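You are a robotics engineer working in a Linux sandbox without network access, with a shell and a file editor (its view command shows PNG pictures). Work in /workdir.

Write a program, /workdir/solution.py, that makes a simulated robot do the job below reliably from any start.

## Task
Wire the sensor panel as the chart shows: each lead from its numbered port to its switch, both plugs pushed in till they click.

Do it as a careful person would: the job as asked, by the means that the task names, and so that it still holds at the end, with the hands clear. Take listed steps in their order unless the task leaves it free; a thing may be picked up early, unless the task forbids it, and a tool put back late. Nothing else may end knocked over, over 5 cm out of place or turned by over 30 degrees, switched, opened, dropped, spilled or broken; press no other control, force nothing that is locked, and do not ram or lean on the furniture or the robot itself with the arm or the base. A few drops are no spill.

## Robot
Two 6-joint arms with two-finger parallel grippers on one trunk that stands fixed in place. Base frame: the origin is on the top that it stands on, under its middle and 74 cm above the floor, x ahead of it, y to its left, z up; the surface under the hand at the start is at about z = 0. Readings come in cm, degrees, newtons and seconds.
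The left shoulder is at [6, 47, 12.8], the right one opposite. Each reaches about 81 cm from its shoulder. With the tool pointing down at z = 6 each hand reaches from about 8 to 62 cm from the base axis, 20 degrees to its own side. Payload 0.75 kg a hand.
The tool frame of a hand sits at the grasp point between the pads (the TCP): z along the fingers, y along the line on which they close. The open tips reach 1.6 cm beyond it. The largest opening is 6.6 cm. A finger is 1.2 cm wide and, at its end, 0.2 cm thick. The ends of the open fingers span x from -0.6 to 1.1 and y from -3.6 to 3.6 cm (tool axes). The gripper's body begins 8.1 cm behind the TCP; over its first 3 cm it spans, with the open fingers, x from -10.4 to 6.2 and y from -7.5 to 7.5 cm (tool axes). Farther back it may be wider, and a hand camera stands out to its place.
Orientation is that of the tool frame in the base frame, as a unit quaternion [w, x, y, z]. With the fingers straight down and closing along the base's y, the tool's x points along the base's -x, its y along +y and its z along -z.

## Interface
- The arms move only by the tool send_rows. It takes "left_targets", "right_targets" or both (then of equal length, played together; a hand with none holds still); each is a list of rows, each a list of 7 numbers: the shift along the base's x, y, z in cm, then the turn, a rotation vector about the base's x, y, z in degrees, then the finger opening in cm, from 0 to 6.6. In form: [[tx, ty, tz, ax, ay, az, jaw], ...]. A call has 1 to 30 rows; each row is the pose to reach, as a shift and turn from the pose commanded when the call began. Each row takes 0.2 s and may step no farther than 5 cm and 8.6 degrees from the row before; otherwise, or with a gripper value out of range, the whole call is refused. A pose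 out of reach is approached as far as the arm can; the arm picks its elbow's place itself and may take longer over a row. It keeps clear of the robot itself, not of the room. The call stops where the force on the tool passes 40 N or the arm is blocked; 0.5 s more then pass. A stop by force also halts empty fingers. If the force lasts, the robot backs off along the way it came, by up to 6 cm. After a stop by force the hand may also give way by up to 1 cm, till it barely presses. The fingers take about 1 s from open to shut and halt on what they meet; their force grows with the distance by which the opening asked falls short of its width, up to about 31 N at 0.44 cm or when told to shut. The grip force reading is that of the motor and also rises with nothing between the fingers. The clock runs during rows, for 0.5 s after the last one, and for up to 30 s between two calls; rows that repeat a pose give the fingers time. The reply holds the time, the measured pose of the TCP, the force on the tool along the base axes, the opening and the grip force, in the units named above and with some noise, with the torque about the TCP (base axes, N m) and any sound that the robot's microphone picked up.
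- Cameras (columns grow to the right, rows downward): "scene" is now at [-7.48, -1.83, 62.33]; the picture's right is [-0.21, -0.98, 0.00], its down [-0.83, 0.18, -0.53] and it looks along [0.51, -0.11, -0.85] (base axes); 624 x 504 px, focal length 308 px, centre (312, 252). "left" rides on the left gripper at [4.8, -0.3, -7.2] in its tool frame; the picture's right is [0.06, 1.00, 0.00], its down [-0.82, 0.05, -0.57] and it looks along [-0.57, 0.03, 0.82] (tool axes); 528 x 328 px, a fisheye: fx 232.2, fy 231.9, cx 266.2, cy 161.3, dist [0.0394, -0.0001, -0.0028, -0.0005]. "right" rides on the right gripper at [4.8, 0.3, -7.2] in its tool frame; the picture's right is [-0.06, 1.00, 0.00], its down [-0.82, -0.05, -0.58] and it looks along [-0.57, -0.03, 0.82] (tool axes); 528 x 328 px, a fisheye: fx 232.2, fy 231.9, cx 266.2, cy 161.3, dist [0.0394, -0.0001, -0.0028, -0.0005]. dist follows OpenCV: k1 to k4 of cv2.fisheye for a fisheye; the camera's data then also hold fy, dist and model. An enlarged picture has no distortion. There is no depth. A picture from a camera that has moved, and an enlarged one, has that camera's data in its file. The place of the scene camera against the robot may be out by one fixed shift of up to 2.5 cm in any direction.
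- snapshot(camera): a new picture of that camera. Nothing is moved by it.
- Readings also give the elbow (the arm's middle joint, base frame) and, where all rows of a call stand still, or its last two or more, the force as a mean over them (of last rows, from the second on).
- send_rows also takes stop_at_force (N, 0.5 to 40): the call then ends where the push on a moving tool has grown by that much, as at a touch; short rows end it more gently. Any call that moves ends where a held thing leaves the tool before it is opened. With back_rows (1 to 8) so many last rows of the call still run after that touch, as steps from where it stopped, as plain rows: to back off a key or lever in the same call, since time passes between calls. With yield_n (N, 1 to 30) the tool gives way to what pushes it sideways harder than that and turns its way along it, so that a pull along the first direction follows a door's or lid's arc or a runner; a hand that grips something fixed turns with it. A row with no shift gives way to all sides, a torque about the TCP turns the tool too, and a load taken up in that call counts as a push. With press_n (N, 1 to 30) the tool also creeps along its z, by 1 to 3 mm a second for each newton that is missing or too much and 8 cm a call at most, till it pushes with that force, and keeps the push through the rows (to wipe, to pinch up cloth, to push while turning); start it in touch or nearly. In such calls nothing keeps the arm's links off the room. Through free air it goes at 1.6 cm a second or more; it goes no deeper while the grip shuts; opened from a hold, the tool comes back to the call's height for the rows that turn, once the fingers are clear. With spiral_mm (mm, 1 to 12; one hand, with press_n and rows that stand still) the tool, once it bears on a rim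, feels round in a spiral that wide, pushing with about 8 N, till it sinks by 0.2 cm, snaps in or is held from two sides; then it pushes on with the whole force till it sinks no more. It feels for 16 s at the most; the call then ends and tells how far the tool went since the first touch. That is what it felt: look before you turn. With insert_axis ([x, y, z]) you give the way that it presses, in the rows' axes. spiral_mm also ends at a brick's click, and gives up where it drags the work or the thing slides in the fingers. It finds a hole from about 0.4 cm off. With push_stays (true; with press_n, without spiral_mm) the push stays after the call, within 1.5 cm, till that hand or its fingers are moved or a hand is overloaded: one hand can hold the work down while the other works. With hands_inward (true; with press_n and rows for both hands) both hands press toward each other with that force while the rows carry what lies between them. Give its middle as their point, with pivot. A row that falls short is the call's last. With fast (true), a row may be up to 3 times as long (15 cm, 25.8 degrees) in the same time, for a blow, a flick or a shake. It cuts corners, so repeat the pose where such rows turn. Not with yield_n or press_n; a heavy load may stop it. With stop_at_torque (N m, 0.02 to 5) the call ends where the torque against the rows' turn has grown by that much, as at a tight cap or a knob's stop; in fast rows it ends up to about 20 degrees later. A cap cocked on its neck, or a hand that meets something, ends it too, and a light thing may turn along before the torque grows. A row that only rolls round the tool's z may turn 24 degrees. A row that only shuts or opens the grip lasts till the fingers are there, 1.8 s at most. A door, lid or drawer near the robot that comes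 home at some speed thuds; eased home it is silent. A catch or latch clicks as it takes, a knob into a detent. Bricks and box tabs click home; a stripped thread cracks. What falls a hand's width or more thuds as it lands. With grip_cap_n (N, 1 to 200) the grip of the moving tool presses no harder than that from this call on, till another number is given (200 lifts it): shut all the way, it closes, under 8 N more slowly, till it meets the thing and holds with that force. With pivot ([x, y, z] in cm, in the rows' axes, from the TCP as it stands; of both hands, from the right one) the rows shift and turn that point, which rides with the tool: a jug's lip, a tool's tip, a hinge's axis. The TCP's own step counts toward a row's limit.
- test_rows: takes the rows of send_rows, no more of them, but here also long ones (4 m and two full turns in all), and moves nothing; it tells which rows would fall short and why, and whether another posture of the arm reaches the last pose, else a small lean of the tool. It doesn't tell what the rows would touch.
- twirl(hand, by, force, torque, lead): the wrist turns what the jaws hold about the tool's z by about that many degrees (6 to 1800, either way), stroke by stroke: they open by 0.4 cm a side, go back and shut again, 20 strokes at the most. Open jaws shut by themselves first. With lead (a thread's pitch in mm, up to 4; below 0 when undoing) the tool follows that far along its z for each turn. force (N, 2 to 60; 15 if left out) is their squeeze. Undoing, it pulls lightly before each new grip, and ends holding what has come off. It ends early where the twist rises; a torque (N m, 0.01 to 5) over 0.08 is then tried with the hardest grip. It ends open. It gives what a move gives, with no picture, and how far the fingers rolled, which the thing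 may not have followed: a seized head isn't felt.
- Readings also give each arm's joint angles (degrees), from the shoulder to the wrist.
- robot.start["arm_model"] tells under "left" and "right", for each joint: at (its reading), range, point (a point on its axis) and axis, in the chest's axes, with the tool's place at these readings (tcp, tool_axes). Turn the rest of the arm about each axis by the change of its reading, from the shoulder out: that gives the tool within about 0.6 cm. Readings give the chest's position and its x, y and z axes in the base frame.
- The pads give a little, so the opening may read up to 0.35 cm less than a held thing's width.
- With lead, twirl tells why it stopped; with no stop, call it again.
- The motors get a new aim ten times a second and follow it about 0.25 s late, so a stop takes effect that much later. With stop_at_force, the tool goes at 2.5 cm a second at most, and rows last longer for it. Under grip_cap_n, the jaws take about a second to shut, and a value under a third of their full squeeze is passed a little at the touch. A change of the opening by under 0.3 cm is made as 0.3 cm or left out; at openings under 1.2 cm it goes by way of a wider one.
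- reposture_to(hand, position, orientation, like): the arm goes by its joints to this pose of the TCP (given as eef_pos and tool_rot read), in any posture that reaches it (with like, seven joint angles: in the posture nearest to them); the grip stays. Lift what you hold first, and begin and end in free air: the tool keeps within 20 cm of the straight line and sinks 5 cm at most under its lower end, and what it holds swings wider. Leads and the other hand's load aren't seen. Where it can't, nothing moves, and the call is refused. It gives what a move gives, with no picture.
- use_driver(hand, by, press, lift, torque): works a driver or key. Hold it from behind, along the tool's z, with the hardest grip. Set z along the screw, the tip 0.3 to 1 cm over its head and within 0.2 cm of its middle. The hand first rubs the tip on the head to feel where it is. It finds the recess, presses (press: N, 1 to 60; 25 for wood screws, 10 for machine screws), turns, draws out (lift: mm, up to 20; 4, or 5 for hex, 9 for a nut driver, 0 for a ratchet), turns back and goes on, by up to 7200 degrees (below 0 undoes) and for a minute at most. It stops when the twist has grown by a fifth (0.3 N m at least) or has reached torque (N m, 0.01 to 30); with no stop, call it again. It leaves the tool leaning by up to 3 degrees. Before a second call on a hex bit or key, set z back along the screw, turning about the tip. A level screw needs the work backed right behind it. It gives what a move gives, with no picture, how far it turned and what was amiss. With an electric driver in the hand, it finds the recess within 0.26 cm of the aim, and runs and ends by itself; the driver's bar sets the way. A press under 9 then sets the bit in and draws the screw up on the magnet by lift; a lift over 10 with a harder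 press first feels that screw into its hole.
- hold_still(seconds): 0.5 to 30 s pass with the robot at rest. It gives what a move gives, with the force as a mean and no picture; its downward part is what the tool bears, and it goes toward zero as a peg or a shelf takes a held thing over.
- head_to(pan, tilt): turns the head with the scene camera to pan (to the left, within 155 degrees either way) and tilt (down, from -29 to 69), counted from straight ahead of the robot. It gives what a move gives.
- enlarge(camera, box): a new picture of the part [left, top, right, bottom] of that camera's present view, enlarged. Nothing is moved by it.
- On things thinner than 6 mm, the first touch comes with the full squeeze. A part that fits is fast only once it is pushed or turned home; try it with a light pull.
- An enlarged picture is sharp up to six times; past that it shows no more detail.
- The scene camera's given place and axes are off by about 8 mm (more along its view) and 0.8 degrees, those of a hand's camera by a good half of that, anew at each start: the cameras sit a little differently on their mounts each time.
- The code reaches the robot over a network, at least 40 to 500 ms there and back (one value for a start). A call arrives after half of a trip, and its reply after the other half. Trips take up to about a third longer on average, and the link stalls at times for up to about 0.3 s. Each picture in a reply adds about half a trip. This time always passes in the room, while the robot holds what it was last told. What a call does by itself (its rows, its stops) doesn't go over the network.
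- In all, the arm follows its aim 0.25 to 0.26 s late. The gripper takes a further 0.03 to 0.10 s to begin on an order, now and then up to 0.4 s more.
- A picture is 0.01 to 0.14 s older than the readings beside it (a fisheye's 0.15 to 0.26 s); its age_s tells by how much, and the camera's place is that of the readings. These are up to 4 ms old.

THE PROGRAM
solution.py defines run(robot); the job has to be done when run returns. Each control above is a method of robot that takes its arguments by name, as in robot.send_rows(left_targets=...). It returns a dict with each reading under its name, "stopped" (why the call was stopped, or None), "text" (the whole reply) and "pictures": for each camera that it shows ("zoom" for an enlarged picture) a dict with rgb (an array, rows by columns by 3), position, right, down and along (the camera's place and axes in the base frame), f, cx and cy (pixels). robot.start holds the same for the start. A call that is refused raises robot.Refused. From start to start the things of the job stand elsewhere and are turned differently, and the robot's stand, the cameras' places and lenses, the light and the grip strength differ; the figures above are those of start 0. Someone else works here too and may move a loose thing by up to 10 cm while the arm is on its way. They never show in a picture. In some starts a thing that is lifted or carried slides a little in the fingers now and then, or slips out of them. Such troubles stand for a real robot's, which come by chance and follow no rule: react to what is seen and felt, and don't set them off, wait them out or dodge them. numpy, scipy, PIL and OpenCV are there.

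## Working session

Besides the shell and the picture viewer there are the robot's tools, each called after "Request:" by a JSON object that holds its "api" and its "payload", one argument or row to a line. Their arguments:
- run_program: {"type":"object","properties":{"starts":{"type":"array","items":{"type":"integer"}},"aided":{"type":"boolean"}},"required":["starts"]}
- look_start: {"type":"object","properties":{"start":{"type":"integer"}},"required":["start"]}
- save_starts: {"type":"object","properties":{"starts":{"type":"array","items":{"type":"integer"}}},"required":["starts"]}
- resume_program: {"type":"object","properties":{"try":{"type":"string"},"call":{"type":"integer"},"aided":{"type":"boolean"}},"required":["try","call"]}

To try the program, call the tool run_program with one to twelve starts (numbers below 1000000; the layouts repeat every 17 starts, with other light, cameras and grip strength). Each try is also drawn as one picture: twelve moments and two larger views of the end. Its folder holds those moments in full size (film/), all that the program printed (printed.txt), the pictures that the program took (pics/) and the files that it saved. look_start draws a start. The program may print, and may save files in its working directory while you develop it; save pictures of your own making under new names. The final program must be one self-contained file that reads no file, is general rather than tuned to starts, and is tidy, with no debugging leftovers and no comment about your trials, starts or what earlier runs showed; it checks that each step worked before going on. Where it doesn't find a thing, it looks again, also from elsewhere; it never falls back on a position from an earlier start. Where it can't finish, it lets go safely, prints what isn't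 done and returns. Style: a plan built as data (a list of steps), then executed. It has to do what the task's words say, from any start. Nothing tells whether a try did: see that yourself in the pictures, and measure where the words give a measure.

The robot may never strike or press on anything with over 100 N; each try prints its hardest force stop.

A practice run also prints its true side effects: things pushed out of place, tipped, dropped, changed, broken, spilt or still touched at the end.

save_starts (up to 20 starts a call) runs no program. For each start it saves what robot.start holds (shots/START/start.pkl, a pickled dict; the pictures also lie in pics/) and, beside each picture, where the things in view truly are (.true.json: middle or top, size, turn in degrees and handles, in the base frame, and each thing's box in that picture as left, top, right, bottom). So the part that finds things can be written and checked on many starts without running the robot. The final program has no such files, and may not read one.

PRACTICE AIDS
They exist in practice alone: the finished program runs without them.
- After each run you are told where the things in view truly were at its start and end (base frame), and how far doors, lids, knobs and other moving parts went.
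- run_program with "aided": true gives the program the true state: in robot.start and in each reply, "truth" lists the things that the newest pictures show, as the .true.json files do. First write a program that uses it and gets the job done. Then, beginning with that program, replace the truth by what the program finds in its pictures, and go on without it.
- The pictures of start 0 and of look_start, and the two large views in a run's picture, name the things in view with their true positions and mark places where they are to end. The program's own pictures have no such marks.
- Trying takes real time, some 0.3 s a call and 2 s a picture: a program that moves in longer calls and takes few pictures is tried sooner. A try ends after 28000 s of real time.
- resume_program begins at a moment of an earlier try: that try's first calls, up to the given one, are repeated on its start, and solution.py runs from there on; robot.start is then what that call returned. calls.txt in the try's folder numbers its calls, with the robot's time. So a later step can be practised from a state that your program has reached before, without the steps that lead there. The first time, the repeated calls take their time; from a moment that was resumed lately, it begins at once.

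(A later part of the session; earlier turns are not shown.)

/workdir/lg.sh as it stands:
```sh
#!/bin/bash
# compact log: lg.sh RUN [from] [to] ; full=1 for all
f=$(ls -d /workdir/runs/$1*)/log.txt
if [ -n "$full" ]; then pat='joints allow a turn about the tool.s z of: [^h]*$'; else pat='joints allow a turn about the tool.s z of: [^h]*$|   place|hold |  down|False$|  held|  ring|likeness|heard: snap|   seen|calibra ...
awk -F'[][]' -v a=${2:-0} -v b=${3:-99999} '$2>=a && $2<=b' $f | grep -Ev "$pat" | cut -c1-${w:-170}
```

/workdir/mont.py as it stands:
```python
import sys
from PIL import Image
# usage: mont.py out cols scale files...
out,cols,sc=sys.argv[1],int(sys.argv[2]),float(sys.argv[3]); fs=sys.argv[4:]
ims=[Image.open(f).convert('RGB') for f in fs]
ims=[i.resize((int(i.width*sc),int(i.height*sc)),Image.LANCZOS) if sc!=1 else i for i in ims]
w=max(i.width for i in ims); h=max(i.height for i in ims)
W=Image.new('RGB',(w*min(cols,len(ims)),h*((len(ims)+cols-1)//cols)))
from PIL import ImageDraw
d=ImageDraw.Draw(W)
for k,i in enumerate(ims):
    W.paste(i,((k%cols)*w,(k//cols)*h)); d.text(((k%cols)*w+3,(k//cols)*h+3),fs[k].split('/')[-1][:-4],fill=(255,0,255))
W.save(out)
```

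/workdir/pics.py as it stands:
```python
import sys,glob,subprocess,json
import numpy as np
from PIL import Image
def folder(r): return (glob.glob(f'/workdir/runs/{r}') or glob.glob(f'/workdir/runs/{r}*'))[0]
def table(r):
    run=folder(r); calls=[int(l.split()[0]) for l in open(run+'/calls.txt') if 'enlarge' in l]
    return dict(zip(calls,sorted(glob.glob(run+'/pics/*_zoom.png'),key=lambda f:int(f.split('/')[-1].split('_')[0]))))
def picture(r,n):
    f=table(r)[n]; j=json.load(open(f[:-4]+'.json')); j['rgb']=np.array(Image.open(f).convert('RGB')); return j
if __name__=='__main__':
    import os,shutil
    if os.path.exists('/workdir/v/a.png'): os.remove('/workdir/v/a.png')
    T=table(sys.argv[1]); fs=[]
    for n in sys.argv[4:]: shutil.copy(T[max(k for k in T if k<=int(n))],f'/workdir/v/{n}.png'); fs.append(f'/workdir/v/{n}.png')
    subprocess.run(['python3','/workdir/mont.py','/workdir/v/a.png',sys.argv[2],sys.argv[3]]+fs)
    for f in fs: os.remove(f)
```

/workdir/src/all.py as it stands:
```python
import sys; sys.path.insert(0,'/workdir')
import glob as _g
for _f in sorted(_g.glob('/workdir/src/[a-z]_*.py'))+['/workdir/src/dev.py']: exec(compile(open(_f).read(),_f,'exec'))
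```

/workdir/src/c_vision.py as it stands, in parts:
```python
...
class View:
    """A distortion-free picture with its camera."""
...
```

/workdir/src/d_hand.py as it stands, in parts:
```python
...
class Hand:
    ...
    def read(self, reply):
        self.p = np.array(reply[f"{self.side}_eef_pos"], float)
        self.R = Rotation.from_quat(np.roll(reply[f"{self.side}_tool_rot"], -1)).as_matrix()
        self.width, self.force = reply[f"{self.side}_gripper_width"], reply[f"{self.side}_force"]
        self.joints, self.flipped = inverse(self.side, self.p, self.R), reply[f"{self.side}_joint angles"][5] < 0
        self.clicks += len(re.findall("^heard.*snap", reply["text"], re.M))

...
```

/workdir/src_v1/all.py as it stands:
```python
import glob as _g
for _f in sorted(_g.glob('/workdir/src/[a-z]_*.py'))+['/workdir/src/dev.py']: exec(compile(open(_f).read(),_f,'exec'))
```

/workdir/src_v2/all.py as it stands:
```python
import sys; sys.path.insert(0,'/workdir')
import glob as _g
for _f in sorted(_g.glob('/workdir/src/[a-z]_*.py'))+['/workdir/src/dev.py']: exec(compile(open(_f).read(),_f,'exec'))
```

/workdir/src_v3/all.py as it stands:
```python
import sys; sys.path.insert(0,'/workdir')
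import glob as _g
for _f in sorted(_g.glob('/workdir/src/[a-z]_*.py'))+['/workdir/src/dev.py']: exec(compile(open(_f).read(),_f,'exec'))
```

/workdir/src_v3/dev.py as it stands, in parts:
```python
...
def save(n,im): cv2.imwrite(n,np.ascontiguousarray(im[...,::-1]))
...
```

```bash
cd /workdir && grep -E "calibrate|scene shift" runs/033_start23/log.txt | head; full=1 ./lg.sh 033_start23 | grep -E "pick|seen|shut|held|down" | cut -c1-100 | sed -n '1,14p'; echo; full=1 ./lg.sh 033_start23 292 420 | grep -E "pick|seen|shut|down" | cut -c1-100;  python3 pics.py 033_start23 3 0.8 3 4 295 298 412 415
```

```text
[0] == calibrate 0
[3] calibrate left [-0.1  -0.07 -0.66] 0.67
[4] calibrate right [ 0.16 -0.86  0.12] 0.45
[6] calibrate right [-0.91 -0.27 -0.11] 0.51
[8] calibrate right [-0.72 -0.4  -0.4 ] 0.62
[24] scene shift [-1.44 -0.72  0.  ] [array([-1.7 , -1.26,  1.36]), array([-1.17, -0.18,  0.64])]
[29] pick green left -20 28 -15 5.0 gap 5.6
[32]    seen [33.62 24.97  2.14] 91 0 1.0 0.83 shift [ 0.64 -0.55  0.  ]
[35]    seen [33.64 25.03  1.92] 91 0 0.79
[37]    down [-0.16  0.36 -0.18] z 2.82
[38]    shut 0.0 [-0.25  0.    0.01]
[70]    shut 0.33 [-0.3   0.07  0.21]
[79] pick green right 0 28 0 0.0 gap 7.5
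[82]    seen [ 32.19 -14.76   1.59] -41 2 1.0 0.85 shift [0.36 0.37 0.  ]
[85]    seen [ 32.19 -14.69   1.54] -41 2 0.83
[87]    down [-0.06 -0.03 -0.  ] z 2.44
[88]    shut 1.32 [-0.09 -0.04 -0.12]
[90]    held [-0.84 -0.22  1.51] [-0.88  0.01  0.47] 0.71 w 1.32
[98]    held [-0.84 -0.22  1.53] [-0.89  0.    0.46] 0.78 w 1.32
[100]    held [-0.86 -0.15  1.5 ] [-0.88  0.    0.47] 0.81 w 1.32

[292] pick green left 0 28 0 0.6 gap 11.1
[295]    seen [28.31  6.47  1.95] 29 -2 0.98 0.8 shift [-0.23 -0.93  0.  ]
[298]    seen [28.17  6.46  1.92] 29 -3 0.81
[300]    down [-0.04  0.08  0.13] z 3.05
[301]    shut 0.0 [-0.22 -0.02  0.09]
[309] pick green left 0 28 0 6.1 gap 10.7
[312]    seen [28.84  5.91  1.97] 18 -2 0.93 0.78 shift [-0.15 -1.04  0.  ]
[315]    seen [28.74  5.95  1.94] 18 -2 0.78
[317]    down [-0.    0.1   0.05] z 2.98
[318]    shut 0.0 [-0.25 -0.07  0.14]
[324] pick green right 0 28 0 0.0 gap 10.2
[327]    seen [29.75  6.25  1.47] 14 -2 0.91 0.8 shift [ 0.21 -0.25  0.  ]
[330]    seen [29.66  6.34  1.45] 14 -3 0.81
[332]    down [ 0.09 -0.3  -0.13] z 2.32
[333]    shut 1.29 [ 0.1  -0.27 -0.14]
[347] pick orange left 0 28 0 0.0 gap 11.1
[350]    seen [28.88 48.08  2.02] 89 2 1.0 0.81 shift [1.26 0.59 0.  ]
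[353]    seen [28.81 47.95  1.86] 88 2 0.83
[355]    down [-0.1  -0.01  0.1 ] z 2.86
[356]    shut 0.9 [-0.03 -0.03  0.06]
[363] pick orange left 0 28 0 1.5 gap 16.8
[366]    seen [21.8  1.1  1.5] -106 0 1.0 0.8 shift [0.48 1.37 0.  ]
[369]    seen [21.62  1.09  1.43] -107 0 0.8
[371]    down [-0.03  0.04  0.14] z 2.51
[372]    shut 1.23 [-0.04  0.06  0.1 ]
[409] pick orange left 0 28 0 3.1 gap 14.7
[412]    seen [23.84 -5.49  1.93] -59 3 1.0 0.86 shift [-0.52  0.32  0.  ]
[415]    seen [23.72 -5.41  1.81] -59 3 0.86
[417]    down [0.19 0.13 0.09] z 2.74
[418]    shut 0.0 [0.19 0.13 0.18]
```

View /workdir/v/a.png

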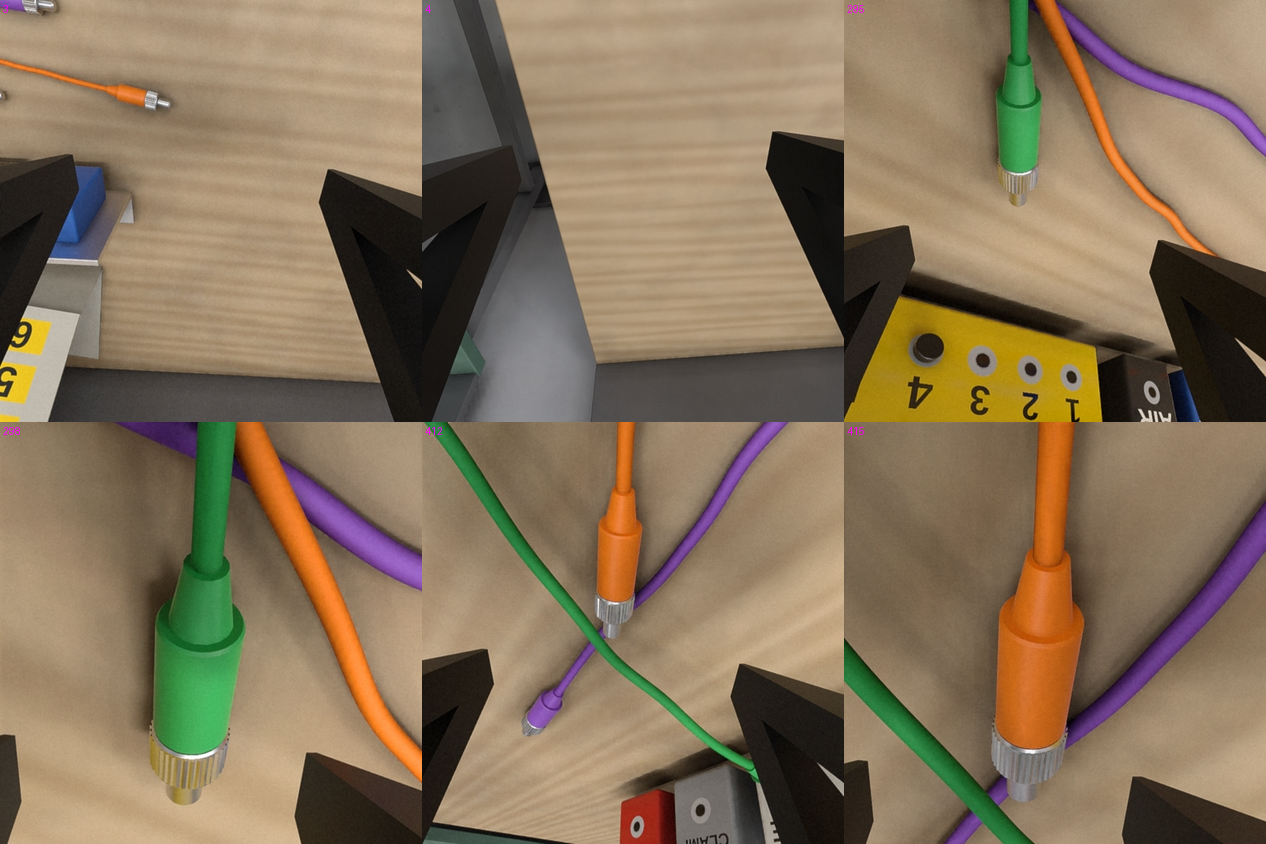

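```bash
cd /workdir && grep -h "calibrate [lr]" runs/02[4-7]*/log.txt runs/03[1-3]*/log.txt | awk '{print $NF}' | sort -n | tr '\n' ' '; echo; for r in runs/033_start*; do echo $r $(grep "calibrate [lr]" $r/log.txt | cut -d' ' -f3- | tr '\n' ';'); for s in left right; do full=1 ./lg.sh ${r#runs/} | awk -v s=$s '/\] pick/{h=$4} /   seen/&&!/shift/&&h==s{gsub(/[][]/," "); z+=$5; n++} /   held/&&h==s{gsub(/[][]/," "); y+=$4;m++} END{if(n) printf "   %s z %.2f heldy %.2f", s, z/n, y/m}'; done; echo; done; cat > /tmp/t4.py <<'EOF'
exec(open('/workdir/src/all.py').read())
import pics
ims=[]
for n in (3,):
    pic=pics.picture('033_start23',n); v=View(pic)
    grey = v.smooth.max(-1); dark, light = np.percentile(grey, [4, 70]); im=v.rgb.copy(); im[grey < dark + 0.45 * (light - dark)]//=3; im[grey < dark + 0.45 * (light - dark),0]=200; ims.append(im)
save('v/a.png',np.hstack(ims))
EOF
python3 /tmp/t4.py; ./lg.sh 033_start24 | grep -E "pick|\] tug|lay|insert|!!|\*\*|shut 0|touch|seat.*\{" | cut -c1-115 | grep -B12 -A3 "passed its" | head -50
```

```text
0.22 0.35 0.4 0.45 0.51 0.55 0.57 0.58 0.58 0.58 0.59 0.6 0.61 0.61 0.62 0.62 0.63 0.64 0.65 0.66 0.66 0.67 0.67 0.67 0.67 0.67 0.68 0.68 0.7 0.7 0.71 0.72 0.73 0.74 0.75 0.75 0.76 0.77 0.77 0.77 0.78 0.78 0.78 0.78 0.78 0.78 0.78 0.78 0.79 0.79 0.79 0.8 0.8 0.81 0.82 0.82 0.83 0.83 0.83 0.83 0.83 0.83 0.83 0.83 0.84 0.84 0.84 0.84 0.85 0.85 0.85 0.85 0.85 0.86 0.87 0.87 0.87 0.87 0.87 0.87 0.89 0.9 0.93 0.93 0.96 
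runs/033_start17 left [ 0.62 -0.19 -1.42] 0.82;right [ 0.44 0.01 -0.94] 0.76;
   left z 1.18 heldy -0.00   right z 1.05 heldy -0.02
runs/033_start19 left [-0.34 -0.13 0.63] 0.74;right [-0.01 0.32 -0.33] 0.63;
   left z 1.50 heldy 0.01   right z 1.44 heldy 0.24
runs/033_start20 left [-0.24 -0.18 -0.67] 0.87;right [-0.33 0.78 0.29] 0.6;right [ 0.23 0.58 -0.27] 0.22;right [-0.31 0.72 0.29] 0.55;right [-0.3 0.69 0.27] 0.57;
   left z 0.95 heldy 0.00   right z 0.98 heldy 0.05
runs/033_start21 left [-0.43 0.29 0.94] 0.78;right [ 0.21 -0.06 -1.24] 0.93;
   left z 0.87 heldy -0.00   right z 1.06 heldy -0.01
runs/033_start23 left [-0.1 -0.07 -0.66] 0.67;right [ 0.16 -0.86 0.12] 0.45;right [-0.91 -0.27 -0.11] 0.51;right [-0.72 -0.4 -0.4 ] 0.62;
   left z 1.58 heldy -0.39   right z 1.44 heldy -0.24
runs/033_start24 left [-0.21 -0.05 0.47] 0.9;right [ 0.03 0.13 -0.26] 0.66;
   left z 1.26 heldy 0.02   right z 1.21 heldy -0.02
runs/033_start26 left [-0.01 -0.4 -0.44] 0.83;right [-0.06 0.1 -0.95] 0.85;
   left z 1.05 heldy -0.00   right z 1.26 heldy 0.03
runs/033_start29 left [-0.53 0.47 0.24] 0.96;right [-0.13 0.1 -0.11] 0.87;
   left z 1.33 heldy -0.01   right z 1.03 heldy -0.00
[39]    touch 0.2 0.06 2.9
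[40]    touch 0.4 0.07 3.2
[41]    touch 0.6 0.25 10.3
[42]    shut 0.0 [-0.23 -0.25  0.31]
[42] !! the fingers missed the purple cord
[49] tug purple [ 35.6 -22.6   0.7] -82 right 32 35 15 gap 3.2 to [ 14.51 -22.86   2.78]
[57]    touch 0.2 0.1 1.4
[58]    touch 0.4 0.19 2.2
[59]    touch 0.6 0.22 6.1
[60]    shut 0.0 [-0.06  0.09  0.34]
[60] !! the fingers missed the purple cord
[66] pick purple right 32 35 15 12.2 gap 3.0
[75]    ** ['stopped in row 1 (right hand): the force on the tool passed its limit at 40 N (the readings are from a
[75] !! stopped in row 1 (right hand): the force on the tool passed its limit at 40 N (the readings are from after 
[84] pick purple right 32 35 15 14.5 gap 3.3
[96] insert purple 9 right -8
[129] pick purple right -10 22 0 0.8 gap 24.5
```

View /workdir/v/a.png

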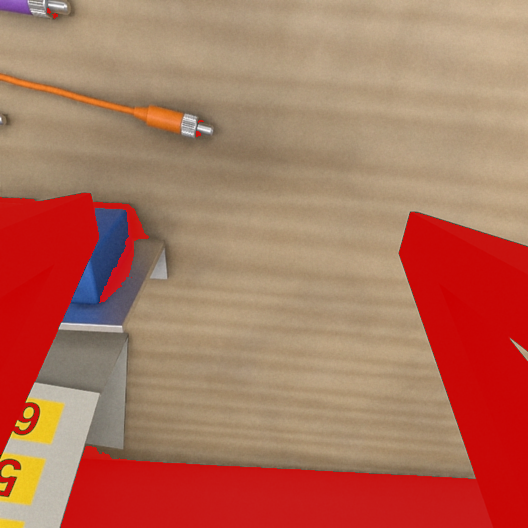

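```bash
cd /workdir && full=1 ./lg.sh 033_start24 66 96 | cut -c1-130 | grep -vE "survey|seat|=="; python3 pics.py 033_start24 3 0.9 69 72 90; full=1 ./lg.sh 033_start24 | grep -B9 "seen well" | cut -c1-130
```

```text
[66] pick purple right 32 35 15 12.2 gap 3.0
[69]    seen [ 35.83 -38.38   0.92] -90 -1 1.0 0.81 shift [ 0.15 -0.24  0.  ]
[71]    place [0.33 0.22 0.08] [ 0.33 -0.28 -0.27] sag [-0.3   0.21 -0.27  0.54 -0.61 -0.45]
[72]    seen [ 35.98 -38.44   0.91] -90 -1 0.79
[72]    hold [ 0.   -1.3   3.76]
[73]    place [-0.11 -0.11  0.03] [0.05 0.14 0.05] sag [-0.25  0.38 -0.4   0.44 -0.57 -0.28]
[74]    down [-0.16 -0.1   0.19] z 2.2
[75]    ** ['stopped in row 1 (right hand): the force on the tool passed its limit at 40 N (the readings are from after the stop);
[75] !! stopped in row 1 (right hand): the force on the tool passed its limit at 40 N (the readings are from after the stop); the 
[84] pick purple right 32 35 15 14.5 gap 3.3
[87]    seen [ 35.4  -39.66   0.89] -84 -1 1.0 0.84 shift [-0.05 -0.34  0.  ]
[89]    place [ 0.21 -0.11 -0.01] [-0.02  0.11 -0.24] sag [ 0.24 -0.5  -0.13 -0.38 -0.11 -0.23]
[90]    seen [ 35.55 -39.73   0.87] -84 -1 0.82
[90]    hold [ 0.   -1.3   3.76]
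[91]    place [-0.04 -0.    0.11] [ 0.2  -0.02  0.38] sag [ 0.29 -0.26 -0.23 -0.43  0.04  0.02]
[92]    down [-0.01 -0.03  0.24] z 2.21
[93]    shut 1.31 [0.14 0.05 0.11]
[96]    held [-0.75 -0.17  2.07] [-0.83 -0.03  0.56] 0.6 w 1.31
[96] insert purple 9 right -8
[521]    place [-0.08  0.04 -0.05] [-0.19  0.01 -0.17] sag [-0.21  0.5  -2.23 -0.33  0.97  0.23]
[522]    held [-0.74 -0.    1.59] [-0.89 -0.01  0.45] 0.78 w 1.29
[522]    ring [39.05 -3.81  5.49] -0.9 1.0 0.78 miss 0.93 [-0.   -0.    0.06]
[523]    place [-0.22 -0.07 -0.07] [-0.05 -0.1  -0.25] sag [-0.08  0.57 -2.45 -0.4   1.14  0.34]
[524]    held [-0.76 -0.02  1.61] [-0.89 -0.01  0.45] 0.78 w 1.29
[524]    ring [39.11 -3.83  5.46] -0.9 1.0 0.78 miss 0.66 [0.   0.1  0.03]
[525]    place [-0.11 -0.03  0.08] [-0.05  0.01 -0.25] sag [-0.03  0.67 -2.57 -0.39  1.21  0.27]
[526]    held [-0.65  0.01  1.65] [-0.89 -0.    0.45] 0.79 w 1.29
[526]    ring [39.39 -3.85  5.49] -0.9 1.0 0.2 miss 0.76 [-0.   -0.01  0.05]
[526] !! the pin or the socket can't be seen well
```

View /workdir/v/a.png

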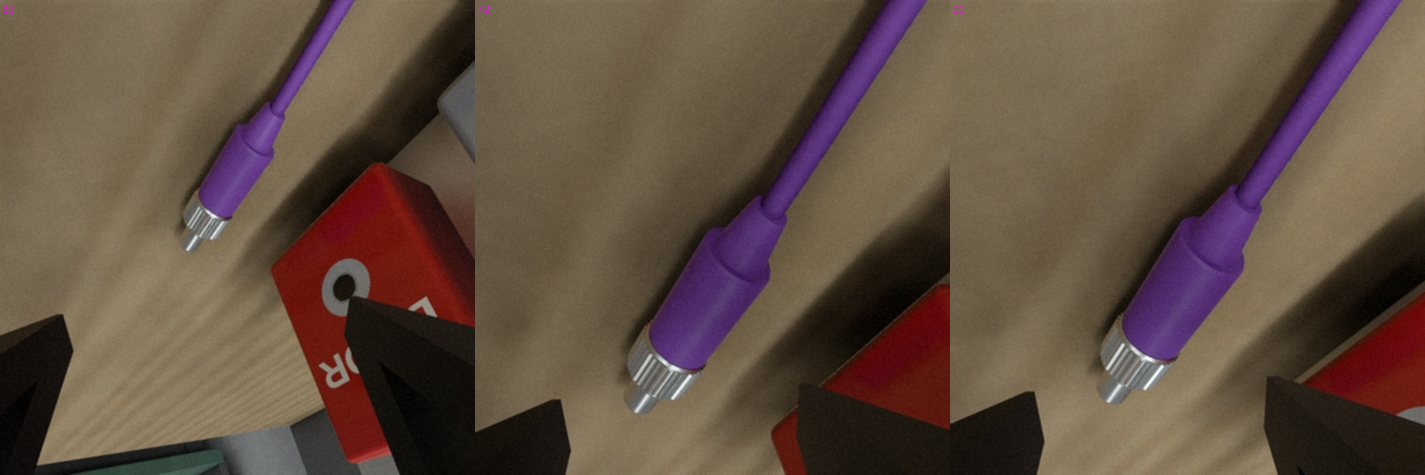

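```bash
cd /workdir && wc -l src/*.py && cat src/a_geom.py src/b_arm.py
```

```text
   91 src/a_geom.py
    3 src/all.py
  126 src/b_arm.py
  435 src/c_vision.py
  150 src/d_hand.py
    9 src/dev.py
  200 src/e_grasp.py
  613 src/f_job.py
   22 src/hooks.py
 1649 total
"""Wire the sensor panel as its chart shows.

The head camera reads the chart and finds sockets and plugs; each hand's own
camera then guides the grasp and the way into the socket. Lengths are in cm,
angles in degrees, forces in N.
"""
import re
from collections import Counter
from dataclasses import dataclass
from itertools import islice, product

import cv2
import numpy as np
from scipy import ndimage
from scipy.optimize import least_squares, linear_sum_assignment
from scipy.sparse.csgraph import dijkstra
from scipy.spatial.distance import cdist
from scipy.spatial.transform import Rotation

UP = np.array([0.0, 0.0, 1.0])


class Trouble(Exception):
    """An attempt went wrong in a way that a fresh look may mend."""


# ---------------------------------------------------------------- geometry

def unit(v):
    v = np.asarray(v, float)
    return v / np.linalg.norm(v, axis=-1, keepdims=True)


def length(v):
    return float(np.linalg.norm(v))


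def wrap(angle):
    return (angle + 180) % 360 - 180


def turn(vector):
    return Rotation.from_rotvec(np.asarray(vector, float), degrees=True).as_matrix()


def turn_vector(R):
    return Rotation.from_matrix(R).as_rotvec(degrees=True)


def about(axis, angle):
    c, s = np.cos(np.radians(angle)), np.sin(np.radians(angle))
    i, j = (axis + 1) % 3, (axis + 2) % 3
    R = np.eye(3)
    R[i, i], R[i, j], R[j, i], R[j, j] = c, -s, s, c
    return R


def level(heading):
    a = np.radians(heading)
    return np.stack([np.cos(a), np.sin(a), 0 * a], -1)


def heading_of(d):
    return float(np.degrees(np.arctan2(d[1], d[0])))


def pitch_of(d):
    return float(np.degrees(np.arcsin(d[2])))


def across(d):
    """The level direction to the left of d, and the one above it."""
    left = unit(np.cross(UP, d))
    return left, np.cross(d, left)


def aligning(a, b):
    """The shortest turn that takes direction a to direction b."""
    axis = np.cross(a, b)
    return turn(axis * np.degrees(np.arctan2(length(axis), a @ b)) / max(length(axis), 1e-9))


def tool(heading, lean, roll=0.0):
    """Fingers down, leaning toward the heading and rolled about it."""
    return about(2, heading) @ about(0, roll) @ about(1, 180 - lean)


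def box_corners(low, high):
    return np.array(list(product(*zip(low, high))), float)


# ---------------------------------------------------------------- the arm and what is in its way

SHOULDERS = {"left": np.array([6.0, 47.0, 12.8]), "right": np.array([6.0, -47.0, 12.8])}
UPPER_ARM, FOREARM, HAND, KINK, WIDE = 30.594, 30.0, 19.97, 11.31, 6.6
LIMITS = np.array([[-170, -98, 46, -120, 15, -165], [170, 66, 168, 120, 120, 165]])


def forward(side, q):
    swing = about(2, q[0])
    forearm = swing @ about(1, q[1] + q[2])
    R = forearm @ about(2, q[3]) @ about(1, q[4]) @ about(2, q[5])
    elbow = SHOULDERS[side] + UPPER_ARM * (swing @ about(1, q[1] + KINK))[:, 2]
    return elbow + FOREARM * forearm[:, 2] + HAND * R[:, 2], R


def arm_joints(side, wrist):
    """The first three joints for a place of the wrist; straight toward it where it is too far."""
    w = wrist - SHOULDERS[side]
    d = np.clip(length(w), 5, UPPER_ARM + FOREARM - 1e-3)
    upper, fore = np.degrees(np.arccos([(d * d + UPPER_ARM ** 2 - FOREARM ** 2) / (2 * d * UPPER_ARM),
                                        (d * d + FOREARM ** 2 - UPPER_ARM ** 2) / (2 * d * FOREARM)]))
    return np.array([heading_of(w), 90 - pitch_of(unit(w)) - upper - KINK, upper + fore + KINK])


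def inverse(side, p, R):
    q = arm_joints(side, p - HAND * R[:, 2])
    M = (about(2, q[0]) @ about(1, q[1] + q[2])).T @ R
    return np.r_[q, np.degrees([np.arctan2(M[1, 2], M[0, 2]), np.arccos(M[2, 2]), np.arctan2(M[2, 1], -M[2, 0])])]


def leeway(q):
    """How far the joints are from their nearest limit."""
    return min((q - LIMITS[0]).min(), (LIMITS[1] - q).min())


def cramp(side, p, R):
    """How much too close the wrist comes to its own shoulder's axis to work with ease."""
    return max(22 - length((p - HAND * R[:, 2] - SHOULDERS[side])[:2]), 0)


def joint_torques(side, q, point, force):
    """What the joints must give, in N m, to push with a force at a point of the tool's frame."""
    def place(joints):
        p, R = forward(side, joints)
        return p + R @ point

    return np.array([(place(q + k) - place(q)) @ force for k in 0.01 * np.eye(6)]) / np.radians(0.01) / 100


def block(low, high):
    """Points at most 2 cm apart that fill a box."""
    return list(product(*(np.linspace(a, b, int((b - a) / 2) + 2) for a, b in zip(low, high))))


GRIPPER_BODY = np.array(block([-2.3, -7.6, -10.6], [2.8, 7.6, -8]) + block([-11, -2.4, -14.5], [-4, 2.4, -9.5])
                        + block([3.8, -1.2, -9.7], [6.2, 1.2, -7]) + block([-3, -3, -23], [3, 3, -11]))
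FINGER = np.array([(x, y, z) for z, y, xs in [(1.6, 0.2, (-0.22, 0.8)), (0.6, 0.55, (-0.4, 0.95)), (-0.4, 1.0, (-0.6, 1.1)),
                                              (-2, 1.7, (-1.1, 1.5)), (-4, 2.55, (-1.8, 1.9)), (-6, 2.7, (-2.4, 2.4))] for x in xs])
POSTS = [((0, 0), 5.0, 4.0), ((0, 0), 3.0, 70.0)] + [(s[:2], r, h) for s in SHOULDERS.values() for r, h in ((11.3, 15.0), (7.5, 22.0))]


def gripper_points(p, R, opening):
    finger = FINGER + [0, opening / 2, 0]
    return p + np.vstack([GRIPPER_BODY, finger, finger * [1, -1, 1]]) @ R.T


class Panel:
    """The row of sockets from left to right, what is plugged in, and the room that all of it takes."""

    def __init__(self, sockets, normal, labels):
        self.sockets, self.normal, self.labels = sockets, normal, labels
        self.left = across(normal)[0]
        self.plugged = {}

    def local(self, points):
        """Depth behind the face, place to the left of the first socket, and height."""
        return (points - self.sockets[0] * [1, 1, 0]) @ np.array([self.normal, self.left, UP]).T

    def gap(self, points):
        return -self.local(points)[..., 0]

    def seated(self, socket):
        """The pose of a plug that is home in a socket."""
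        return Plug(self.sockets[socket] - COLLAR * self.normal, self.normal)

    def hides(self, camera, points):
        """Whether the panel's boxes stand between the camera and these points."""
        eye, far = self.local(camera), self.local(points)
        crossing = eye + (far - eye) * (eye[0] / (eye[0] - far[:, :1]))
        end = self.local(self.sockets[-1])[1]
        return (far[:, 0] > 0) & (crossing[:, 2] > 1.9) & (crossing[:, 1] < 3.4) & (crossing[:, 1] > end - 3.4)

    def clearance(self, points):
        """The least distance from these points to the panel, its chart, its plugs and the robot's posts."""
        places = self.local(self.sockets)[:, 1]
        boxes = [([0, places[-1] - 2.7, 2.2], [5, 2.7, 10.7]), ([1, places[-1] - 2, 2.2], [5, 2, 12.7]),
                 ([3.5, places[-1] - 6.5, 0], [5, 6.5, 13.5]), ([6, places[-1] - 8, 0], [60, 4, 40])]
        boxes += [([-4.6, places[k] - 0.6, 4.2], [0, places[k] + 0.6, 5.6]) for k in self.plugged]
        low, high = np.moveaxis(np.array(boxes), 1, 0)
        local = self.local(points)[:, None]
        outside = np.linalg.norm(np.maximum(np.maximum(low - local, local - high), 0), axis=-1).min()
        return min([outside] + [np.maximum(np.linalg.norm(points[:, :2] - centre, axis=1) - radius, points[:, 2] - top).min()
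                                for centre, radius, top in POSTS])


BOWS = np.array([[0, 0, 0], [-4, 0, 3], [0, 0, 7], [-8, 0, 6], [6, 0, 4], [-6, 0, 0], [-12, 0, 12], [10, 0, 10], [0, 0, 18],
                 [0, 7, 5], [0, -7, 5], [-12, 0, 0]])


def route(side, start, end, panel):
    """Joint rows through free air: the wrist goes straight or in a bow, and turns evenly, early or late."""
    def room(q):
        p, R = forward(side, q)
        return -9 if p[2] < lowest or leeway(q) < least else panel.clearance(gripper_points(p, R, WIDE)) if panel else 9

    poses = forward(side, start), forward(side, end)
    a, b = (p - HAND * R[:, 2] for p, R in poses)
    lowest, least = min(8, *(p[2] - 1 for p, _ in poses)), min(-6, leeway(start) - 2, leeway(end) - 2)
    count = int(max(length(b - a) / 2.8, np.abs(end - start).max() / 6, 2))
    for wanted, pace, bow in product((2, 0.5), (0, 0.3, -0.3), BOWS):
        wanted = min(wanted, room(start) - 0.3, room(end) - 0.3)
        path = [np.r_[arm_joints(side, a + t * (b - a) + np.sin(np.pi * t) * bow), start[3:] + (t + pace * np.sin(np.pi * t)) * (end - start)[3:]]
                for t in np.arange(1, count + 1) / count]
        if all(room(q) > wanted for q in path[:-1]):
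            return path
    raise Trouble("no free way for the arm")
```

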